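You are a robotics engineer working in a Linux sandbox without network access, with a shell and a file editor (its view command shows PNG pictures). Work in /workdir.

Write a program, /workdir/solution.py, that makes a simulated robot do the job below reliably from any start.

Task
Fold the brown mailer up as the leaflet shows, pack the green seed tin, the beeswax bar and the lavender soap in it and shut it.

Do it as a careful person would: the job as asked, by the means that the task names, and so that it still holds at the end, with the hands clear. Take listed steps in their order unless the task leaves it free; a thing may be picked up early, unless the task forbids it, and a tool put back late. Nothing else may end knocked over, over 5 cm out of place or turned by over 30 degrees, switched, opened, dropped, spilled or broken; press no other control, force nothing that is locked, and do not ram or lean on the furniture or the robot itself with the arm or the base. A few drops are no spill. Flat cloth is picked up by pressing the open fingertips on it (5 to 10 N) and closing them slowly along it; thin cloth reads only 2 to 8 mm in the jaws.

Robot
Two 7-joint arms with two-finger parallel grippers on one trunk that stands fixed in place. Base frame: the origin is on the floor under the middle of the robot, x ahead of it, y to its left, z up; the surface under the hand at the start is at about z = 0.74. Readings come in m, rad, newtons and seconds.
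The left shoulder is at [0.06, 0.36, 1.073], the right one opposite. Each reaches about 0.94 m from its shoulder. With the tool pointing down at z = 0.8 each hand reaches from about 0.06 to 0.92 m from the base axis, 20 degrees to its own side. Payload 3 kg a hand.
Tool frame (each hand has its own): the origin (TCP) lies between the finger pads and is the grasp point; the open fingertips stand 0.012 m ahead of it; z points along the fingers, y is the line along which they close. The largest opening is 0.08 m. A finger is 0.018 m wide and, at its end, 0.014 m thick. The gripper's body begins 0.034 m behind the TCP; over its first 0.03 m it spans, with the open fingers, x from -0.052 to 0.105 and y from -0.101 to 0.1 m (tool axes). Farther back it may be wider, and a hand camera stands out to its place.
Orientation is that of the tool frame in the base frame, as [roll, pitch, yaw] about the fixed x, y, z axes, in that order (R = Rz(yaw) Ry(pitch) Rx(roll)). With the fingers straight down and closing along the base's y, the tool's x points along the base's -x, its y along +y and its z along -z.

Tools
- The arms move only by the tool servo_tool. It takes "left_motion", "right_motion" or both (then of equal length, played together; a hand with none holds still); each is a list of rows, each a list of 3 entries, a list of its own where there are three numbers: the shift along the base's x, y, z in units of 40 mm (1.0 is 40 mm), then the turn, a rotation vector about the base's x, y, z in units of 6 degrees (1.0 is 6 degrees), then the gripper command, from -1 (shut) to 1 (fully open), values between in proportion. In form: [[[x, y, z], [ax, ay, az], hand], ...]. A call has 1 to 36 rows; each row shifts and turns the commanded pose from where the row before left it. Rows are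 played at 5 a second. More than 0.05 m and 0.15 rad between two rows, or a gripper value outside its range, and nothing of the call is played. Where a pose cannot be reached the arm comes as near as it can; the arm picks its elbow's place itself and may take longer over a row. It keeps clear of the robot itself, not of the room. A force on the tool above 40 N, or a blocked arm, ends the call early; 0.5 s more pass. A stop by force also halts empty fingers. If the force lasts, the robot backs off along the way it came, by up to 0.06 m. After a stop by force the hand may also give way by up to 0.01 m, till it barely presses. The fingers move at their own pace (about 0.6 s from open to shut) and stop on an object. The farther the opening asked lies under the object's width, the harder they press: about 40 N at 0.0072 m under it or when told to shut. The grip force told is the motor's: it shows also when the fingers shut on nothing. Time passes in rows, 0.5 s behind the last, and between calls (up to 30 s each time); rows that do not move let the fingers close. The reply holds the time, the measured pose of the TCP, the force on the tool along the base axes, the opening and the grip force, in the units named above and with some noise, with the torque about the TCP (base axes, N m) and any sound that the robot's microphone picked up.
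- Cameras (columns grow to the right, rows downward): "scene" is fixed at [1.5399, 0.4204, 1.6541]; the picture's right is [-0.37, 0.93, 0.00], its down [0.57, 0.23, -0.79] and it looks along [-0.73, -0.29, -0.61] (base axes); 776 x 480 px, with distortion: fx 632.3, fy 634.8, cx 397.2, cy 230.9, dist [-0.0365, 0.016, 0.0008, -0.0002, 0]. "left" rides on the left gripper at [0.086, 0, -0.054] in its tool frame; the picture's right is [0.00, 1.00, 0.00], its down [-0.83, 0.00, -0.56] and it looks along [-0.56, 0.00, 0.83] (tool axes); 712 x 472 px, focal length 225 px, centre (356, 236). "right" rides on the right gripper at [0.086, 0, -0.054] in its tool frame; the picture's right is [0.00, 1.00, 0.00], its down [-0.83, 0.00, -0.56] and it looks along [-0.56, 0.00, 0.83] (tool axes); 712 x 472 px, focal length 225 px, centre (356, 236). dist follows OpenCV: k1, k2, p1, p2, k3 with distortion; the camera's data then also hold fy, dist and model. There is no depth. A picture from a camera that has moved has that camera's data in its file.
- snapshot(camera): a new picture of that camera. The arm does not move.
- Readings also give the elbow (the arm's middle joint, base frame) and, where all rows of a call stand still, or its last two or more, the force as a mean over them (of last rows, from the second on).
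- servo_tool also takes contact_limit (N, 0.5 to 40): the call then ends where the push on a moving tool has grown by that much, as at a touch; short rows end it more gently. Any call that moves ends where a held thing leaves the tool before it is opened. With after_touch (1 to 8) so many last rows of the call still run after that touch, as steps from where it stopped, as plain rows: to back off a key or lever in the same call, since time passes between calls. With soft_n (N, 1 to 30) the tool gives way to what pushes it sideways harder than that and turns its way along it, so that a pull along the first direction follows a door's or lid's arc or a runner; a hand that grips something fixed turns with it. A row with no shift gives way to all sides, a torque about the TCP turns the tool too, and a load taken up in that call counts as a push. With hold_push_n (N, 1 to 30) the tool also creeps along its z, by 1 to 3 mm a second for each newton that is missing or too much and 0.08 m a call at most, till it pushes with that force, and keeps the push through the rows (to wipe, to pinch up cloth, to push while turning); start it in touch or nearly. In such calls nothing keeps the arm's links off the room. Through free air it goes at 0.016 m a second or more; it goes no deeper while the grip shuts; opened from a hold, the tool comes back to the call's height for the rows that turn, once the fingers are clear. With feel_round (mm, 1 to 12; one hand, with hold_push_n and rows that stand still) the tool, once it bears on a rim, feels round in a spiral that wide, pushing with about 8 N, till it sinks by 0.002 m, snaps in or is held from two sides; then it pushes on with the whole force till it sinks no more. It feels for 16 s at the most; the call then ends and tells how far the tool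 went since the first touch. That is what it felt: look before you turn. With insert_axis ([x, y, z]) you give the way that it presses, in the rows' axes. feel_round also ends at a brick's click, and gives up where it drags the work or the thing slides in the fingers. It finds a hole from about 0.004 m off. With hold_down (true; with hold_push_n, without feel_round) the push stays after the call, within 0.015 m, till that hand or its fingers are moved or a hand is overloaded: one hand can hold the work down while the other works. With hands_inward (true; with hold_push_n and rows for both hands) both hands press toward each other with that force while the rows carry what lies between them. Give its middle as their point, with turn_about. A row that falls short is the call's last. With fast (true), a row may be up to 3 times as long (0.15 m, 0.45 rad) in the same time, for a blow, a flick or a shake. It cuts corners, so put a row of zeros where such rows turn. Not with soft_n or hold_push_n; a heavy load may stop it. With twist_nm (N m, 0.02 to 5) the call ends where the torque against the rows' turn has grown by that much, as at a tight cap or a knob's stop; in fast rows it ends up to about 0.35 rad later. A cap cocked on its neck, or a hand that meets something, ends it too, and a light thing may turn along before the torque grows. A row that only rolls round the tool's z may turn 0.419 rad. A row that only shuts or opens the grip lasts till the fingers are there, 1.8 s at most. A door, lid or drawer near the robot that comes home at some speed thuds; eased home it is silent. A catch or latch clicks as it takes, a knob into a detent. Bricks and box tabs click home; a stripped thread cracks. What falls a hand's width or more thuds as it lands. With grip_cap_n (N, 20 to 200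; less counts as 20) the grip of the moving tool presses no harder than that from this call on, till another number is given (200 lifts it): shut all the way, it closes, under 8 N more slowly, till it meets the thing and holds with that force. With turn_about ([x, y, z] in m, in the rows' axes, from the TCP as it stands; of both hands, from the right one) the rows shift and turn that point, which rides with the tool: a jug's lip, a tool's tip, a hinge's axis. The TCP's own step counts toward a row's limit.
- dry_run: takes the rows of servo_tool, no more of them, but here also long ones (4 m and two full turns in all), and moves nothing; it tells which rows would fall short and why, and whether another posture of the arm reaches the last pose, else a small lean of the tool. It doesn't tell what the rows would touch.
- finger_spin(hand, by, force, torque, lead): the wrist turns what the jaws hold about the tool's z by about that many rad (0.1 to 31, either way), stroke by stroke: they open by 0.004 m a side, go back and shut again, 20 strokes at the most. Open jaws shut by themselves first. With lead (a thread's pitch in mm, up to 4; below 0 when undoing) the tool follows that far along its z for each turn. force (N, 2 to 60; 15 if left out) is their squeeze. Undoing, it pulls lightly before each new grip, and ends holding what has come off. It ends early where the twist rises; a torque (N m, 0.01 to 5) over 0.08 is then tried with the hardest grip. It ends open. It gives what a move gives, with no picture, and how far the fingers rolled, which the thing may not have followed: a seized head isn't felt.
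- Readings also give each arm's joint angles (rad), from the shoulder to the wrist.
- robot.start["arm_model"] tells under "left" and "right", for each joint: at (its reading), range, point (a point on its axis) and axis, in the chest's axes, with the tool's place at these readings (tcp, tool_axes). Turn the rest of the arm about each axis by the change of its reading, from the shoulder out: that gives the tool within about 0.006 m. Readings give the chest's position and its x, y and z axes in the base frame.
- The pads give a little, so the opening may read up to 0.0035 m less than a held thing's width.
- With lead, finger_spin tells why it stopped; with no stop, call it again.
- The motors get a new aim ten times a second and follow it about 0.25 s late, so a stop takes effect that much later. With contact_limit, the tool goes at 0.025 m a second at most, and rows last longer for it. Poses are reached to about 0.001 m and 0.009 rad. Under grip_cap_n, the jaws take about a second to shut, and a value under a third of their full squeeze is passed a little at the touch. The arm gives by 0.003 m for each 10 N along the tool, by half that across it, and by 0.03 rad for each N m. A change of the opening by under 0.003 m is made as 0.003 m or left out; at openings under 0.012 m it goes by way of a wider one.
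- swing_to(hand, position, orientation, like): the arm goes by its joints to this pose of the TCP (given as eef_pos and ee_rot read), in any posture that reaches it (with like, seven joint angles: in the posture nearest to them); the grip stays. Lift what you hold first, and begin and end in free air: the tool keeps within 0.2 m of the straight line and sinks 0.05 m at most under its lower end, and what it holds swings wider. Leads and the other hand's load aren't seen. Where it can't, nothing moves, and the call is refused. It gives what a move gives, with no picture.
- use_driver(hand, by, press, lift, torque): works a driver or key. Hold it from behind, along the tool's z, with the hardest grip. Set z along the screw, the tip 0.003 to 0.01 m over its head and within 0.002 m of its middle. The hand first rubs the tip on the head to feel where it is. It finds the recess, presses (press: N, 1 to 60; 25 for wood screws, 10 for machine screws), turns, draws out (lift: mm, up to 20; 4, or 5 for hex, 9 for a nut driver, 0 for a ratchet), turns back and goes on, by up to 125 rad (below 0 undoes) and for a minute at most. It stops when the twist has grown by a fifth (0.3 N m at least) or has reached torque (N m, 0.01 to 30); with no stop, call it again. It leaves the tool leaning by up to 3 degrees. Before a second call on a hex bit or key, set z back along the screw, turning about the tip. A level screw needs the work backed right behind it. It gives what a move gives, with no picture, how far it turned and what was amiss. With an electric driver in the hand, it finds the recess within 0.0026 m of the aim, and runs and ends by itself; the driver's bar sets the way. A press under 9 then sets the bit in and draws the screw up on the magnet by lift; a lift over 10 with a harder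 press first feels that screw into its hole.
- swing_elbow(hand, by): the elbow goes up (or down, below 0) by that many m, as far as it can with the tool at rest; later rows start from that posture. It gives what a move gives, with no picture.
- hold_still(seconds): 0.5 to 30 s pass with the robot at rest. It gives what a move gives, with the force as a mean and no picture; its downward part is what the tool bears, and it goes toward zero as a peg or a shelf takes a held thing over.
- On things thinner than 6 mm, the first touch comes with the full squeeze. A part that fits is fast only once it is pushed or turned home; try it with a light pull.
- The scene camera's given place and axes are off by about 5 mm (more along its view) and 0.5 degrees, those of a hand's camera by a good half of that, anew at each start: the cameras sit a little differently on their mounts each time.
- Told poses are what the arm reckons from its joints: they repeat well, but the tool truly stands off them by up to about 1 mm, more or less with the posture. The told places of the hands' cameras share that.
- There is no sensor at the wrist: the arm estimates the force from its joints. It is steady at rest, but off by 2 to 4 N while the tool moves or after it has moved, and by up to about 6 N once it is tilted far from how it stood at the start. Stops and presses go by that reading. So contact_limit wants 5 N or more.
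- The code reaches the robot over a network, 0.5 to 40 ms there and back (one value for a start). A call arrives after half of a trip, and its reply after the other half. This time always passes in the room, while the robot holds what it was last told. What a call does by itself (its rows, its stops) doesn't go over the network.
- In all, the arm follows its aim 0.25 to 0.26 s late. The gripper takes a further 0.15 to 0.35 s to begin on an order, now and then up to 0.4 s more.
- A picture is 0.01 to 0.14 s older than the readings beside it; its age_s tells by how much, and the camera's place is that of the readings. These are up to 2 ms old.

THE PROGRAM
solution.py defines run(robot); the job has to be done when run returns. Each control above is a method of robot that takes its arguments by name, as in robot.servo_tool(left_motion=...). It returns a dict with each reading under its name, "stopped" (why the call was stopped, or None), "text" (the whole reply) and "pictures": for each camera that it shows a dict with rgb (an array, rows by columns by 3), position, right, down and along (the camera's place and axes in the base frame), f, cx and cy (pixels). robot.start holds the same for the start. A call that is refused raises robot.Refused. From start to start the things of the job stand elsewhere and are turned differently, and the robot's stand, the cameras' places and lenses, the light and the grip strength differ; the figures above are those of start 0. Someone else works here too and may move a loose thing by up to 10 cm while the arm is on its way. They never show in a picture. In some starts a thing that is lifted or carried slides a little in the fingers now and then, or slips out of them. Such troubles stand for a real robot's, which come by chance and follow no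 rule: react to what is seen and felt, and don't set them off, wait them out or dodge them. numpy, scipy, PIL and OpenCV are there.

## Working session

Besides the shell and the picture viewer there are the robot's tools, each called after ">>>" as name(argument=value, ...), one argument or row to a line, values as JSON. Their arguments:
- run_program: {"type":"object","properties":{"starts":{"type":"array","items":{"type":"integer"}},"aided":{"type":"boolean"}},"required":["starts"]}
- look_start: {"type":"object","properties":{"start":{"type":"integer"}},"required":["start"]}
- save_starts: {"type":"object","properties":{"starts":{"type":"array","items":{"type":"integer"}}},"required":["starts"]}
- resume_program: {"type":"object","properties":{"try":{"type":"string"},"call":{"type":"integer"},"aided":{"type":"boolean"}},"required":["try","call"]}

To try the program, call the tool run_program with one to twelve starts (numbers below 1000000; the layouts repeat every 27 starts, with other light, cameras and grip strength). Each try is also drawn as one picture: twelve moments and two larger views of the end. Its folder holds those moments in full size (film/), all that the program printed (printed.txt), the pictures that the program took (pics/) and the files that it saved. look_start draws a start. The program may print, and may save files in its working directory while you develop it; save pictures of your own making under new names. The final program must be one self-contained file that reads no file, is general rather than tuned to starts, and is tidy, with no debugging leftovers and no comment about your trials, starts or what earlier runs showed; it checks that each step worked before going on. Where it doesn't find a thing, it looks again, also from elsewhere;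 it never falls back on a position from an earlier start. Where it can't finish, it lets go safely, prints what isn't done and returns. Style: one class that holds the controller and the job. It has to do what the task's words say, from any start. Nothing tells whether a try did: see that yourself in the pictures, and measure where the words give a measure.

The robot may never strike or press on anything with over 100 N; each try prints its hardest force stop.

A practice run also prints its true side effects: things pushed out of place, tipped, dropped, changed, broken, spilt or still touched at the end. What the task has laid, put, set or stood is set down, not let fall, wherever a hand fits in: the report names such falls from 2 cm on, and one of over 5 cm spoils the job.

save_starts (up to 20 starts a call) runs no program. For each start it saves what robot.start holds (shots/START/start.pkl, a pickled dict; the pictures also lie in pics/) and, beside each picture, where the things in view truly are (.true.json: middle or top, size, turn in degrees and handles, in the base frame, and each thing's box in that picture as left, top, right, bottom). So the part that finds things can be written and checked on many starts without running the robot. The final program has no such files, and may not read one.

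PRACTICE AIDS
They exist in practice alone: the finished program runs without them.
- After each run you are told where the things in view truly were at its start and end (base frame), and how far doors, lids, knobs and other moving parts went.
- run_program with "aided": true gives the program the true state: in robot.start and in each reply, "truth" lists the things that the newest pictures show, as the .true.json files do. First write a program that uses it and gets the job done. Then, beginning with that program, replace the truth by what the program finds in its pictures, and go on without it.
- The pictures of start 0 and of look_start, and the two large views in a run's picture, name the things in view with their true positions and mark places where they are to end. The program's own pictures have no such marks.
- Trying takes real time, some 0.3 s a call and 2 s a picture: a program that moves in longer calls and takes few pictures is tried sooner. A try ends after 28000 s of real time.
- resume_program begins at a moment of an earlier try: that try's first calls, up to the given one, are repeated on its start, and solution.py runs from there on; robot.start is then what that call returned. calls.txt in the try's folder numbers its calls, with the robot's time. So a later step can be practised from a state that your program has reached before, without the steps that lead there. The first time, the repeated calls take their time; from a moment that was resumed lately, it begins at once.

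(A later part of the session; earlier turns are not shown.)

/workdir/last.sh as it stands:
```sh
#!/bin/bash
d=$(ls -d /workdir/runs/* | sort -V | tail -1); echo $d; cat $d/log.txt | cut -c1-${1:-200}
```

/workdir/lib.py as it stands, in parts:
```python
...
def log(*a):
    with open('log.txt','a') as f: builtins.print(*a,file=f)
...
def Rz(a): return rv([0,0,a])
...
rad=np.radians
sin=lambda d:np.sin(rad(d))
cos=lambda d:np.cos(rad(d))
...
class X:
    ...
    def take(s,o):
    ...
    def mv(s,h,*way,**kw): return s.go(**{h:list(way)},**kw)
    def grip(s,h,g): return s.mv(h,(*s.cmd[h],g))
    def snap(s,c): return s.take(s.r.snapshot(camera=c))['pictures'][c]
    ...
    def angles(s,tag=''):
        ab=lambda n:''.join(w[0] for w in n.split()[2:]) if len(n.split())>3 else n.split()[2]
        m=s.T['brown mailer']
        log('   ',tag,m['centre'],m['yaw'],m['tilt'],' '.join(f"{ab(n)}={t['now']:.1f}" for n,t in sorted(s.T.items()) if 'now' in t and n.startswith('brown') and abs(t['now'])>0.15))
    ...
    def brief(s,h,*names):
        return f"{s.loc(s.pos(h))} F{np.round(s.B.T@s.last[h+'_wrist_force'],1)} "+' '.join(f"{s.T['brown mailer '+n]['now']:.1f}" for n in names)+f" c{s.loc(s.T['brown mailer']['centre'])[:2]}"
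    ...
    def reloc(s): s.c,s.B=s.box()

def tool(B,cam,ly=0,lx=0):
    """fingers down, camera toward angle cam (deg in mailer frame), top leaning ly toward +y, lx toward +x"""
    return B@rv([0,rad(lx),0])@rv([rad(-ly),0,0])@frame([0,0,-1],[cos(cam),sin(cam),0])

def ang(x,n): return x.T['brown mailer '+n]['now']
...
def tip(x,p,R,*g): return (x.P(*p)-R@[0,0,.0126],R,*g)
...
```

>>> resume_program(
  try="049_start14",
  call=236,
  aided=true,
)

```text
start 14: the program ran to its end; ended at 505 s after 61 calls; force stops 1, the hardest at 42 N; side effects: swap box front is still touched; picture: runs/050_start14/film.png
truly, at the start (base frame, m): brown mailer middle [0.621, -0.043, 0.742], turned 172.0 degrees; green seed tin middle [0.871, 0.072, 0.748], turned 52.0 degrees; brown mailer inside top [0.621, -0.047, 0.743], turned 172.0 degrees; beeswax bar middle [0.893, -0.077, 0.748], turned 81.0 degrees; lavender soap middle [0.347, -0.061, 0.749], turned -107.0 degrees; mailer leaflet middle [0.632, -0.403, 0.873], turned 174.0 degrees; brown mailer front wall middle [0.633, 0.037, 0.742], turned to 0.0 degrees (shut 90.0, open 0.0); brown mailer right front ear middle [0.522, 0.052, 0.742], turned to -0.0 degrees (shut 90.0, open 0.0); brown mailer tuck flap middle [0.587, -0.275, 0.742], turned to -0.0 degrees (shut 90.0, open 0.0); brown mailer right lid wing middle [0.496, -0.186, 0.742], turned to 0.0 degrees (shut 90.0, open 0.0); brown mailer left front ear middle [0.744, 0.019, 0.742], turned to -0.0 degrees (shut 90.0, open 0.0); brown mailer lid middle [0.598, -0.201, 0.742], turned to 0.0 degrees (shut 90.0, open 0.0); brown mailer right back ear middle [0.499, -0.105, 0.741], turned to 0.0 degrees (shut 90.0, open 0.0);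 brown mailer back wall middle [0.61, -0.123, 0.741], turned to 0.0 degrees (shut 90.0, open 0.0); brown mailer left lid wing middle [0.7, -0.216, 0.742], turned to 0.0 degrees (shut 90.0, open 0.0); brown mailer right outer wall middle [0.5, -0.025, 0.742], turned to -0.0 degrees (shut 90.0, open 0.0)
truly, at the end (base frame, m): brown mailer middle [0.606, 0.062, 0.742], turned -89.0 degrees; green seed tin middle [0.879, 0.083, 0.748], turned 35.0 degrees; brown mailer inside top [0.61, 0.062, 0.744], turned -89.0 degrees; beeswax bar middle [0.893, -0.077, 0.748], turned 81.0 degrees; lavender soap middle [0.346, -0.061, 0.749], turned -107.0 degrees; brown mailer right wall top middle [0.607, -0.028, 0.8], turned to 94.0 degrees (shut 90.0, open 0.0); brown mailer left front ear middle [0.573, 0.152, 0.77], turned to 89.4 degrees (shut 90.0, open 0.0); brown mailer front wall middle [0.553, 0.061, 0.77], turned to 88.7 degrees (shut 90.0, open 0.0); brown mailer left inner wall middle [0.603, 0.149, 0.772], turned to 85.1 degrees (shut 90.0, open 0.0); brown mailer left wall top middle [0.602, 0.152, 0.8], turned to 94.1 degrees (shut 90.0, open 0.0); brown mailer left outer wall middle [0.603, 0.156, 0.772], turned to 89.5 degrees (shut 90.0, open 0.0); brown mailer right inner wall middle [0.607, -0.024, 0.772], turned to 85.3 degrees (shut 90.0, open 0.0); brown mailer right outer wall middle [0.608, -0.031, 0.772], turned to 89.5 degrees (shut 90.0, open 0.0); brown mailer right lid wing middle [0.674, -0.039, 0.849], turned to -0.9 degrees (shut 90.0, open 0.0); brown mailer right front ear middle [0.578, -0.029, 0.77], turned to 89.4 degrees (shut 90.0, open 0.0); brown mailer right back ear middle [0.637, -0.027, 0.771], turned to 89.4 degrees (shut 90.0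, open 0.0)
truly, parts that move: brown mailer front wall turns from 90 (shut) to 0 (open) degrees: 0 at the start, 0 to 88.8 on the way, 88.7 at the end; brown mailer right front ear turns from 90 (shut) to 0 (open) degrees: -0 at the start, -0 to 98.6 on the way, 89.4 at the end; brown mailer tuck flap turns from 90 (shut) to 0 (open) degrees: -0 at the start, -0 to -0 on the way, -0 at the end; brown mailer right lid wing turns from 90 (shut) to 0 (open) degrees: 0 at the start, -0.9 to 0 on the way, -0.9 at the end; brown mailer left front ear turns from 90 (shut) to 0 (open) degrees: -0 at the start, -0 to 90 on the way, 89.4 at the end; brown mailer lid turns from 90 (shut) to 0 (open) degrees: 0 at the start, -17.3 to 0 on the way, -17 at the end; brown mailer right back ear turns from 90 (shut) to 0 (open) degrees: 0 at the start, 0 to 97.2 on the way, 89.4 at the end; brown mailer back wall turns from 90 (shut) to 0 (open) degrees: 0 at the start, 0 to 89.4 on the way, 89.4 at the end
```

```bash
cd /workdir && ./last.sh 260; tail -2 runs/050*/calls.txt
```

```text
/workdir/runs/050_start14
  SOUND 5 heard: click
60 [-87.2   0.6  73.7] F[-2.  -1.2  3.4] 89.6 80.5 98.7 87.8 87.5 c[0. 0.] 0.0 17.5
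57 [-87.    0.5  73.1] F[-1.2 -0.6  8.3] 89.8 84.1 95.2 88.4 87.5 c[0. 0.] 0.0 17.6
54 [-86.3   0.4  72.4] F[-0.9 -2.5 14.1] 90.0 92.1 87.2 88.4 87.5 c[0. 0.] 0.0 17.4
51 [-85.8   0.4  72.1] F[-2.3 -4.5 18.8] 90.4 94.1 85.2 88.4 87.5 c[0. 0.] 0.0 17.6
48 [-85.8   0.5  72. ] F[-2.5 -5.4 25.1] 90.4 94.2 85.1 88.4 87.5 c[0. 0.] 0.0 17.7
     ['stopped', 'text', 'clock', 'chest position', 'chest axes', 'truth', 'pictures'] []
up [-87.5  -0.6 101.3] F[-2.  -0.7 -1.7] 89.5 94.2 85.1 88.4 87.6 c[0. 0.] 0.0 17.3
    let go [0.605, 0.04, 0.741] -90.0 0 bw=88.4 fw=88.1 lbe=89.4 lfe=89.4 liw=85.1 low=89.5 lwt=94.2 lid=-17.3 rbe=97.1 rfe=98.6 row=0.7 rwt=0.4
    grip [0.606, 0.042, 0.742] -89.0 1 bw=88.5 fw=88.1 lbe=89.4 lfe=89.4 liw=85.1 low=89.5 lwt=94.2 lid=-17.3 rbe=97.1 rfe=98.6 rlw=-0.9 row=0.7 rwt=0.4
    tilted [0.606, 0.064, 0.758] -89.0 10 bw=88.5 fw=88.1 lbe=89.4 lfe=89.4 liw=85.1 low=89.5 lwt=94.2 lid=-17.1 rbe=97.1 rfe=98.6 rlw=-0.9 row=0.7 rwt=0.4
over [57.6 -0.9 83.3] F[ 3.5 -2.3  2. ] 90.6 67.1 10.8 88.5 87.4 c[-1.  1.] 0.0 19.6
    released [0.606, 0.062, 0.742] -88.0 0 bw=88.5 fw=87.6 lbe=89.4 lfe=89.4 liw=85.1 low=89.5 lwt=94.2 lid=-17.1 rbe=97.2 rfe=98.6 riw=1.5 rlw=-0.9 row=50.7 rwt=37.5
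52 [73.  -1.1 52.8] F[-0.8 -1.8  3.8] 90.6 98.2 12.7 88.5 87.7 c[0. 0.] 0.0511 0.7
42 [76.8 -0.6 41.7] F[-2.9 -2.   0.5] 90.5 98.7 34.5 88.5 87.7 c[-0. -1.] 0.0422 0.7
32 [81.2 -1.  35.5] F[-3.  -2.1  0.9] 90.4 98.7 49.2 88.5 87.7 c[ 1. -1.] 0.0325 1.0
22 [85.2 -1.  33.1] F[-3.6 -3.1  1.5] 89.0 97.9 62.6 88.6 87.7 c[-0. -1.] 0.0232 3.5
15 [88.8 -1.1 33.9] F[-5.  -1.   3.4] 88.9 80.1 88.4 88.6 87.7 c[ 1. -1.] 0.0173 7.5
pinch [91.8 -0.8 33.9] F[-2.9 -1.7  4.1] 89.9 71.3 108.8 88.6 87.7 c[ 1. -1.] 0.0093 18.4
16 [91.4 -0.6 33.9] F[-0.1 -5.9 14.7] 89.9 71.5 108.6 88.6 87.7 c[-0. -1.] 0.0093 18.4
  SOUND 47 heard: click
13 [91.3 -0.6 32.7] F[ 0.9 -8.4 19.3] 90.0 80.3 100.1 88.6 87.7 c[-0. -1.] 0.0095 18.7
10 [91.1 -0.1 32.1] F[ 0.9 -8.4 23.9] 90.0 81.1 99.3 89.0 87.7 c[0. 0.] 0.0095 18.0
7 [90.9  0.5 29.8] F[ 1.5 -7.8 23.5] 90.1 82.8 97.6 89.1 87.7 c[0. 0.] 0.0095 18.8
open [91.1  0.4 29.7] F[-0.9 -1.6  1.6] 89.5 83.1 96.1 89.2 88.7 c[0. 0.] 0.0245 0.0
    free [0.606, 0.062, 0.743] -89.0 1 bw=89.2 fw=88.8 lbe=89.4 lfe=89.4 liw=85.1 low=89.5 lwt=94.2 lid=-17.1 rbe=89.5 rfe=89.4 riw=96.1 rlw=-0.9 row=89.5 rwt=83.1
60 [87.4 -0.2 72.4] F[ 3.6 -6.5 22.5] 90.4 94.1 85.2 89.3 88.0 c[-1.  0.] 0.0 17.3
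57 [87.3 -0.1 72.3] F[ 5.1 -8.8 28.7] 90.5 94.1 85.1 89.3 88.0 c[-1.  0.] 0.0 17.5
54 [87.2 -0.  72.3] F[  6.7 -11.2  34.9] 90.5 94.2 85.1 89.3 87.9 c[-1.  0.] 0.0 17.2
  stopped: 58 stopped in row 2 (right hand): the force on the tool passed its limit at 42 N ; the commanded pose is now the measured one
     [0.605, 0.062, 0.742] -89.0 0 bw=89.4 fw=88.0 lbe=89.4 lfe=89.4 liw=85.1 low=89.5 lwt=94.1 lid=-17.1 rbe=91.1 rfe=91.1 riw=85.4 rlw=-0.9 row=90.5 rwt=93.9
51 [87.3  1.6 72.9] F[ 3.  -1.2  3.2] 90.5 93.9 85.4 89.4 88.0 c[-0. -1.] 0.0021 0.2
  short 59 right [ 1.6642  0.3866 11.9   ] []
48 [87.6  1.7 72.5] F[ 3.6 -6.  26.6] 90.5 94.0 85.2 89.4 88.0 c[-0. -1.] 0.0006 0.9
     ['stopped', 'text', 'clock', 'chest position', 'chest axes', 'stops so far', 'truth', 'pictures'] ['stops so far: 1, the hardest at 42 N']
up [ 87.6  -1.1 100.7] F[ 0.4 -0.5 -1. ] 89.5 94.0 85.3 89.4 88.7 c[0. 0.] 0.0 0.1
296 505.4 s servo_tool
297 505.4 s snapshot
```

```bash
cd /workdir && cp solution.py exp_side2.py
cat >> lib.py <<'E'

def lidf(ph):
    ph=ph-1.5; return np.array([0,53,59.5]),np.array([0,-sin(ph),cos(ph)]),np.array([0,-cos(ph),-sin(ph)])
def against(x,pt,n,R,g=0):
    """fingertip touching the plane through pt with outward normal n; the touching corner region at pt"""
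    L=x.B.T@R; c=np.array([9.6*np.tanh(4*n@L[:,0]),(12+g/2)*np.tanh(4*n@L[:,1]),0])
    t=pt+L@c; t=t+n*(1.5+9.6*abs(n@L[:,0])+(12+g/2)*abs(n@L[:,1])-n@(L@c))
    return tip(x,t,R)
def wing(x,side,th,s,r,ph,psi,lean=42,out=0):
    H,u,f=lidf(ph); ex=np.array([side,0,0.]); d=ex*cos(th)+f*sin(th); n=ex*sin(th)-f*cos(th)
    R=x.B@Rz(rad(psi*side))@tool(np.eye(3),90-90*side,0,lean*side)
    return against(x,H+ex*(82+out)+u*s+d*r,n,R)
E
cat > solution.py <<'E'
import sys,os
sys.path.insert(0,'/workdir')
from lib import *
def letgo(x,h,g=-.3,d=.06):
    x.grip(h,g); p,R=x.cmd[h]; x.mv(h,(p-R[:,2]*.025,R),step=.004); x.mv(h,(p-R[:,2]*d+[0,0,.02],R),step=.015)
def roll(x,h,side):
    R=tool(x.B,-90,-45); p=tip(x,(side*90,-20,42),R)[0]
    x.mv(h,(p-R[:,2]*.06+[0,0,.03],R,-.2)); x.mv(h,(p-R[:,2]*.03+[0,0,.01],R),(p,R),step=.012); x.grip(h,-1); x.angles('roll')
@guarded
def run(robot):
    x=X(robot); x.snap('scene'); x.reloc(); x.g['right']=-1
    x.mv('right',tip(x,(190,-20,130),tool(x.B,-90)))
    letgo(x,'left'); x.reloc(); B=x.B
    for side,w,h,S in((1,'right','left','right'),(-1,'left','right','left')):
        N=(S+' lid wing','lid','tuck flap','back wall')
        roll(x,h,-side)
        if side<0: letgo(x,w,-.2)
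        x.reloc(); ph=ang(x,'lid')
        V=lambda *a,**k:wing(x,side,*a,**k)
        a=V(-25,48,38,ph,0,out=45)
        x.mv(w,(*tip(x,(side*200,-20,140),a[1]),-1),a); x.mv(w,V(-25,48,38,ph,0),step=.012); log('behind',x.brief(w,*N))
        W=((10,48,38,ph+4,0),(30,45,37,ph+10,-5),(55,40,35,ph+12,-20),(90,34,33,-10,-45),(120,30,32,-20,-62),(140,30,32,-27,-72),(150,30,32,-31,-78),(160,30,32,-35,-80))
        for a in W:
            x.mv(w,V(*a),step=.008); log(a[0],x.brief(w,*N),x.T['brown mailer']['yaw'])
        x.take(robot.hold_still(seconds=10)); x.snap('scene'); x.angles('held')
        x.mv(w,V(*W[5]),V(*W[4]),V(90,34,33,-20,-45),V(75,34,38,-20,-45),step=.01); p,R=x.cmd[w]; x.mv(w,(p+x.B@[side*.06,-.06,.03],R)); x.angles('free')
    ph=ang(x,'lid'); w='left'; N=('tuck flap','lid','back wall')
    def T(ph,ta,d=30):
        H,u,f=lidf(ph); om=ph-1.5+ta
        return tip(x,H+u*99.6+d*np.array([0,-sin(om),cos(om)])+[-40,0,0],tool(x.B,180,-om))
    a=T(ph,0,80); x.mv(w,(*tip(x,(-170,20,230),a[1]),0),a); x.mv(w,T(ph,0),step=.012); x.grip(w,-1); log('tuck',x.brief(w,*N))
    for a in((-28,25),(-30,50),(-30,75),(-30,90),(-30,100)):
        x.mv(w,T(*a),step=.008,turn=.08); log(a,x.brief(w,*N))
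    x.take(robot.hold_still(seconds=8)); x.snap('scene')
    x.mv(w,T(-28,80),T(-26,60),step=.008,turn=.08); x.grip(w,-.3); x.mv(w,T(-26,60,80),step=.006); x.angles('free'); x.snap('scene')
E
```

```text
(no output)
```

>>> resume_program(
  try="050_start14",
  call=296,
  aided=true,
)

```text
start 14: the program ran to its end; ended at 548 s after 22 calls; force stops 1, the hardest at 42 N; side effects: swap box left side is still touched; swap box left inner is still touched; picture: runs/051_start14/film.png
truly, at the start (base frame, m): brown mailer middle [0.621, -0.043, 0.742], turned 172.0 degrees; green seed tin middle [0.871, 0.072, 0.748], turned 52.0 degrees; brown mailer inside top [0.621, -0.047, 0.743], turned 172.0 degrees; beeswax bar middle [0.893, -0.077, 0.748], turned 81.0 degrees; lavender soap middle [0.347, -0.061, 0.749], turned -107.0 degrees; mailer leaflet middle [0.632, -0.403, 0.873], turned 174.0 degrees; brown mailer front wall middle [0.633, 0.037, 0.742], turned to 0.0 degrees (shut 90.0, open 0.0); brown mailer right front ear middle [0.522, 0.052, 0.742], turned to -0.0 degrees (shut 90.0, open 0.0); brown mailer tuck flap middle [0.587, -0.275, 0.742], turned to -0.0 degrees (shut 90.0, open 0.0); brown mailer right lid wing middle [0.496, -0.186, 0.742], turned to 0.0 degrees (shut 90.0, open 0.0); brown mailer left front ear middle [0.744, 0.019, 0.742], turned to -0.0 degrees (shut 90.0, open 0.0); brown mailer lid middle [0.598, -0.201, 0.742], turned to 0.0 degrees (shut 90.0, open 0.0); brown mailer right back ear middle [0.499, -0.105, 0.741], turned to 0.0 degrees (shut 90.0, open 0.0); brown mailer back wall middle [0.61, -0.123, 0.741], turned to 0.0 degrees (shut 90.0, open 0.0); brown mailer left lid wing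 middle [0.7, -0.216, 0.742], turned to 0.0 degrees (shut 90.0, open 0.0); brown mailer right outer wall middle [0.5, -0.025, 0.742], turned to -0.0 degrees (shut 90.0, open 0.0)
truly, at the end (base frame, m): brown mailer middle [0.605, 0.063, 0.742], turned -88.0 degrees; green seed tin middle [0.879, 0.083, 0.748], turned 35.0 degrees; beeswax bar middle [0.893, -0.077, 0.748], turned 81.0 degrees; lavender soap middle [0.346, -0.061, 0.749], turned -107.0 degrees; brown mailer left front ear middle [0.573, 0.152, 0.769], turned to 89.5 degrees (shut 90.0, open 0.0); brown mailer left wall top middle [0.602, 0.153, 0.799], turned to 94.1 degrees (shut 90.0, open 0.0); brown mailer left inner wall middle [0.602, 0.15, 0.771], turned to 86.3 degrees (shut 90.0, open 0.0); brown mailer left outer wall middle [0.602, 0.156, 0.771], turned to 89.7 degrees (shut 90.0, open 0.0); brown mailer left back ear middle [0.632, 0.154, 0.77], turned to 89.5 degrees (shut 90.0, open 0.0); brown mailer front wall middle [0.553, 0.061, 0.77], turned to 89.5 degrees (shut 90.0, open 0.0); brown mailer left lid wing middle [0.67, 0.168, 0.848], turned to 0.0 degrees (shut 90.0, open 0.0); brown mailer right wall top middle [0.608, -0.027, 0.799], turned to 94.0 degrees (shut 90.0, open 0.0); brown mailer back wall middle [0.657, 0.064, 0.771], turned to 89.3 degrees (shut 90.0, open 0.0); brown mailer right lid wing middle [0.655, -0.014, 0.854], turned to 99.9 degrees (shut 90.0, open 0.0); brown mailer right outer wall middle [0.608, -0.031, 0.771], turned to 89.5 degrees (shut 90.0, open 0.0); brown mailer lid middle [0.673, 0.065, 0.847], turned to -17.2 degrees (shut 90.0, open 0.0)
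truly, parts that move: brown mailer front wall turns from 90 (shut) to 0 (open) degrees: 0 at the start, 0 to 89.5 on the way, 89.5 at the end; brown mailer right front ear turns from 90 (shut) to 0 (open) degrees: -0 at the start, -0 to 98.6 on the way, 89.4 at the end; brown mailer tuck flap turns from 90 (shut) to 0 (open) degrees: -0 at the start, -0.3 to -0 on the way, -0.3 at the end; brown mailer right lid wing turns from 90 (shut) to 0 (open) degrees: 0 at the start, -0.9 to 167 on the way, 99.9 at the end; brown mailer left front ear turns from 90 (shut) to 0 (open) degrees: -0 at the start, -0 to 90 on the way, 89.5 at the end; brown mailer lid turns from 90 (shut) to 0 (open) degrees: 0 at the start, -20.4 to 0 on the way, -17.2 at the end; brown mailer right back ear turns from 90 (shut) to 0 (open) degrees: 0 at the start, 0 to 97.2 on the way, 89.4 at the end; brown mailer back wall turns from 90 (shut) to 0 (open) degrees: 0 at the start, 0 to 91.3 on the way, 89.3 at the end
```

```bash
cd /workdir && ./last.sh 230 | sed -E 's/ (lbe|lfe|rbe|rfe|liw|riw|low|row|lwt|rwt)=[0-9.-]+//g'; tail -2 runs/051*/calls.txt
```

```text
/workdir/runs/051_start14
    roll [0.605, 0.063, 0.742] -89.0 0 bw=89.4 fw=89.2 lid=-16.9 rlw=-0.9
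behind [121.4  98.8 113.3] F[ 1.2 -0.6 -1.3] 1.0 -15.8 -0.3 89.7 c[0. 0.]
10 [135.1  74.2 112.6] F[-2.   1.3 -1.3] 4.9 -10.6 -0.3 90.4 c[-0. -1.] -89.0
30 [133.7  56.  112.9] F[4.  2.2 0.4] 15.4 -4.2 -0.3 91.3 c[-1. -1.] -89.0
55 [124.5  37.5 107.8] F[2.  1.  3.1] 45.2 -2.7 -0.3 91.3 c[-1. -1.] -89.0
90 [105.5  26.4 104.6] F[ 2.2  0.8 -0.1] 87.0 -6.9 -0.3 91.1 c[-1.  0.] -88.0
120 [ 87.6  30.5 102.1] F[ 0.3  2.  -2.1] 120.2 -13.2 -0.3 90.2 c[-1.  1.] -88.0
  CLEARANCE 16 4 (7, 7, 1)
140 [ 75.6  38.3 101.2] F[ 0.1  0.1 -0.7] 143.6 -16.6 -0.3 89.6 c[-1.  1.] -88.0
150 [70.2 43.2 99.4] F[ 0.3 -1.5  0.5] 155.8 -19.3 -0.3 89.1 c[0. 2.] -87.0
160 [64.4 49.1 98.2] F[ 1.4 -1.2 -0.2] 167.0 -20.4 -0.3 88.8 c[-1.  2.] -87.0
    held [0.607, 0.064, 0.742] -87.0 0 bw=88.8 fw=89.5 lid=-20.4 rlw=167.0 tf=-0.3
  CLEARANCE 21 5 (7, 7, 1)
    free [0.605, 0.063, 0.742] -88.0 0 bw=89.3 fw=89.5 lid=-17.2 rlw=167.0 tf=-0.3
  CLEARANCE 23 -13 (6, 4, 6)
ABORT
317 546.7 s servo_tool
318 548.1 s servo_tool
```

```bash
cd /workdir && ls && cat lib.py
```

```text
__pycache__
arm.py
card.py
exp_all.py
exp_ears.py
exp_side2.py
exp_sides.py
exp_walls.py
geo.py
last.sh
lib.py
ov.py
pics
rect.py
runs
shots
solution.py
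start0
t.py
tab.py
import numpy as np, json, time, builtins
from scipy.spatial.transform import Rotation as Rot
from PIL import Image
import arm
np.set_printoptions(precision=4,suppress=True,linewidth=200)
def log(*a):
    with open('log.txt','a') as f: builtins.print(*a,file=f)
def rv(v): return Rot.from_rotvec(v).as_matrix()
def Rz(a): return rv([0,0,a])
def unit(v): v=np.asarray(v,float); return v/np.linalg.norm(v)
def frame(z,x):
    z=unit(z); x=unit(np.asarray(x,float)-z*np.dot(x,z)); return np.column_stack([x,np.cross(z,x),z])
rad=np.radians
sin=lambda d:np.sin(rad(d))
cos=lambda d:np.cos(rad(d))
class Abort(Exception): pass
def guarded(f):
    def run(robot):
        try: f(robot)
        except Abort: log('ABORT')
    return run
class X:
    def __init__(s,robot):
        s.r=robot; s.bad=False; s.T={}; s.g={}; s.cmd={}; s.n=0; s.take(robot.start); s.n=0
        for h in('left','right'):
            s.g[h]=float(np.clip(s.last[h+'_finger_gap']/0.04-1,-1,1)) if s.last[h+'_grip_force']<3 else -1
            s.sync(h)
        s.c,s.B=s.box() if s.T else (None,None)
    def sync(s,h): s.cmd[h]=(s.pos(h),s.rot(h))
    def take(s,o):
        if 'left_eef_pos' in o: s.last=o; 
        s.n+=1
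        if 'left_eef_pos' in o:
            with open('joints.txt','a') as f: f.write(json.dumps([o[h+k] for h in('left','right') for k in('_eef_pos','_ee_rot','_joint angles')])+'\n')
        for t in o.get('truth',[]) or []: s.T[t['name']]=t
        for l in o.get('text','').split('\n'):
            if 'sound' in l or 'microph' in l or 'heard' in l: log('  SOUND',s.n,l)
        return o
    def pos(s,h): return np.array(s.last[h+'_eef_pos'])
    def rot(s,h): return Rot.from_euler('xyz',s.last[h+'_ee_rot']).as_matrix()
    def rows(s,h,way,step,turn):
        p,R=s.cmd[h]; out=[]
        for w in way:
            q,Q=np.asarray(w[0],float),w[1]; g=w[2] if len(w)>2 else s.g[h]; s.g[h]=g
            v=Rot.from_matrix(Q@R.T).as_rotvec()
            n=int(max(1,np.ceil(np.linalg.norm(q-p)/step),np.ceil(np.linalg.norm(v)/turn)))
            out+=[[((q-p)/n/0.04).tolist(),(np.degrees(v)/n/6).tolist(),g]]*n
            p,R=q,Q
        s.cmd[h]=(p,R)
        return out
    def go(s,left=None,right=None,step=0.03,turn=0.12,ok=False,again=0,**kw):
        c0=dict(s.cmd)
        M={h:s.rows(h,w,step,turn) for h,w in(('left',left),('right',right)) if w}
        s.check(c0,M)
        n=max(map(len,M.values()))
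        for h in M: M[h]+=[[[0,0,0],[0,0,0],s.g[h]]]*(n-len(M[h]))
        for i in range(0,n,36):
            o=s.take(s.r.servo_tool(**{h+'_motion':M[h][i:i+36] for h in M},**kw))
            if o['stopped'] and 'left the tool' in o['stopped'] and again<4:
                log('  (left the tool)',s.n)
                goal={h:[(*s.cmd[h],s.g[h])] for h in M}
                for h in M: s.sync(h)
                return s.go(**goal,step=step,turn=turn,ok=ok,again=again+1,**kw)
            if o['stopped']:
                if 'as much as was asked' not in o['stopped']:
                    log('  stopped:',s.n,o['stopped'][:190].replace('(the readings are from after the stop)','')); s.angles()
                    if not ok: raise Abort()
                for h in M: s.sync(h)
                break
        for h in M:
            e=np.linalg.norm(s.pos(h)-s.cmd[h][0])
            if e>0.012 and not ok: s.bad=True
            if e>0.012: log('  short',s.n,h,(s.pos(h)-s.cmd[h][0])*1000, [l for l in o['text'].split('\n') if ':' not in l or 'reach' in l or 'short' in l or 'note' in l])
        if s.bad: raise Abort()
        return o
    def check(s,c,M):
        r={h:np.array(s.last[h+'_joint angles']) for h in c}; n=max(map(len,M.values())); worst=(9,); acc=0
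        for i in range(n):
            for h in M:
                if i<len(M[h]):
                    d,a=np.array(M[h][i][0])*.04,rad(np.array(M[h][i][1])*6); c[h]=(c[h][0]+d,rv(a)@c[h][1]); acc+=np.linalg.norm(d)+.2*np.linalg.norm(a)
            if acc>.04 or i==n-1:
                acc=0
                for h in M: r[h],e=arm.ik(h,*c[h],r[h],it=8)
                worst=min(worst,arm.clear(*[arm.cloud(h,r[h],(s.g[h]+1)*.04) for h in r])+(i,))
        if worst[0]<0.005: log('  CLEARANCE',s.n+1,round(worst[0]*1000),worst[1:])
        if worst[0]<-0.012: raise Abort()
    def mv(s,h,*way,**kw): return s.go(**{h:list(way)},**kw)
    def grip(s,h,g): return s.mv(h,(*s.cmd[h],g))
    def snap(s,c): return s.take(s.r.snapshot(camera=c))['pictures'][c]
    def box(s):
        m=s.T['brown mailer']; return np.array([*m['centre'][:2],0.74]),Rz(rad(m['yaw']))
    def P(s,a,b,z): return s.c+s.B@np.array([a,b,z])/1000
    def loc(s,p): return np.round(s.B.T@(np.asarray(p)-s.c)*1000,1)
    def angles(s,tag=''):
        ab=lambda n:''.join(w[0] for w in n.split()[2:]) if len(n.split())>3 else n.split()[2]
        m=s.T['brown mailer']
        log('   ',tag,m['centre'],m['yaw'],m['tilt'],' '.join(f"{ab(n)}={t['now']:.1f}" for n,t in sorted(s.T.items()) if 'now' in t and n.startswith('brown') and abs(t['now'])>0.15))
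    def st(s,h,tag=''):
        log(s.n,tag,h[0],s.loc(s.pos(h)),'cmd',s.loc(s.cmd[h][0]),'F',np.round(s.B.T@s.last[h+'_wrist_force'],1),'gap',s.last[h+'_finger_gap'],'t',s.last['clock'])
    def brief(s,h,*names):
        return f"{s.loc(s.pos(h))} F{np.round(s.B.T@s.last[h+'_wrist_force'],1)} "+' '.join(f"{s.T['brown mailer '+n]['now']:.1f}" for n in names)+f" c{s.loc(s.T['brown mailer']['centre'])[:2]}"
    def off(s,h,v=(0,0,0.02)):
        s.sync(h); s.go(**{h:[(s.pos(h)+v,s.rot(h))]},ok=True); s.sync(h)
    def reloc(s): s.c,s.B=s.box()

def tool(B,cam,ly=0,lx=0):
    """fingers down, camera toward angle cam (deg in mailer frame), top leaning ly toward +y, lx toward +x"""
    return B@rv([0,rad(lx),0])@rv([rad(-ly),0,0])@frame([0,0,-1],[cos(cam),sin(cam),0])

def ang(x,n): return x.T['brown mailer '+n]['now']
def wall(x,s,th,r,R,u=0,w=10,lean=0):
    """TCP pose with the fingertip's edge on the outer face of the wall at y=s*51.5"""
    ed=R@[0,0,.0126]+x.B@[0,-s*cos(lean),sin(lean)]*w/1000
    return (x.P(u,s*(51.5+r*cos(th)+1.5*sin(th)),1.5+r*sin(th)-1.5*cos(th))-ed,R)
def tip(x,p,R,*g): return (x.P(*p)-R@[0,0,.0126],R,*g)
def hold(x,h,p,R,n=25,up=70):
    q=tip(x,(p[0],p[1],11),R)[0]
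    x.go(**{h:[(q+[0,0,up/1000],R),(q,R)]},step=.015)
    x.go(**{h:[x.cmd[h]]*4},hold_push_n=8,hold_down=True)
    if n>8: x.go(**{h:[x.cmd[h]]*4},hold_push_n=n,hold_down=True)
    pass; x.st(h,'hold'); x.reloc()

def touch(x,h,goal,n=5):
    o=x.go(**{h:[goal]},step=.0015,contact_limit=n,ok=True); x.sync(h); return o['stopped'] is not None

def ear(x,side,s,th,r,z,R,wa=85):
    up=np.array([0,s*cos(wa),sin(wa)]); inn=np.array([0,-s*sin(wa),cos(wa)]); out=np.array([side,0,0.])
    d=out*cos(th)+inn*sin(th); n=out*sin(th)-inn*cos(th); L=x.B.T@R
    w=12*abs(n@L[:,1])+9.6*abs(n@L[:,0])
    return tip(x,np.array([side*90,s*51.5,1.5])+up*z+r*d+n*(1.5+w),R)

def chain(al,be,d):
    e=al+be; u=lambda a:np.array([cos(a),sin(a)])
    return np.array([93.3,1.5])+58*u(al)+6.9*u(al+be/2)+d*u(e)+1.5*u(e-90)
def tilt(x,side,t,pose):
    Q=x.B@rv([0,-side*rad(t),0])@x.B.T; o=x.P(-side*93,0,0)
    return (o+Q@(pose[0]-o),Q@pose[1],*pose[2:])
def flap(x,side,al,be,d,lam,m=0,t=0,y=0,g=0,out=0):
    c=chain(al,be,d); c=np.array([[cos(t),-sin(t)],[sin(t),cos(t)]])@(c+[93,0])-[93,0]
    c=c+m*np.array([-sin(lam),-cos(lam)])-(12+g/2)*np.array([-cos(lam),sin(lam)])
    return tip(x,(side*(c[0]+out),y,c[1]),tool(x.B,-90,0,side*lam),g/40-1)
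def straddle(x,side,u,z,g,lam,cmdg=None):
    return tip(x,(side*(u-g/2*cos(lam)),0,z+g/2*sin(lam)),tool(x.B,-90,0,side*lam),(g if cmdg is None else cmdg)/40-1)

def lidf(ph):
    ph=ph-1.5; return np.array([0,53,59.5]),np.array([0,-sin(ph),cos(ph)]),np.array([0,-cos(ph),-sin(ph)])
def against(x,pt,n,R,g=0):
    """fingertip touching the plane through pt with outward normal n; the touching corner region at pt"""
    L=x.B.T@R; c=np.array([9.6*np.tanh(4*n@L[:,0]),(12+g/2)*np.tanh(4*n@L[:,1]),0])
    t=pt+L@c; t=t+n*(1.5+9.6*abs(n@L[:,0])+(12+g/2)*abs(n@L[:,1])-n@(L@c))
    return tip(x,t,R)
def wing(x,side,th,s,r,ph,psi,lean=42,out=0):
    H,u,f=lidf(ph); ex=np.array([side,0,0.]); d=ex*cos(th)+f*sin(th); n=ex*sin(th)-f*cos(th)
    R=x.B@Rz(rad(psi*side))@tool(np.eye(3),90-90*side,0,lean*side)
    return against(x,H+ex*(82+out)+u*s+d*r,n,R)
```

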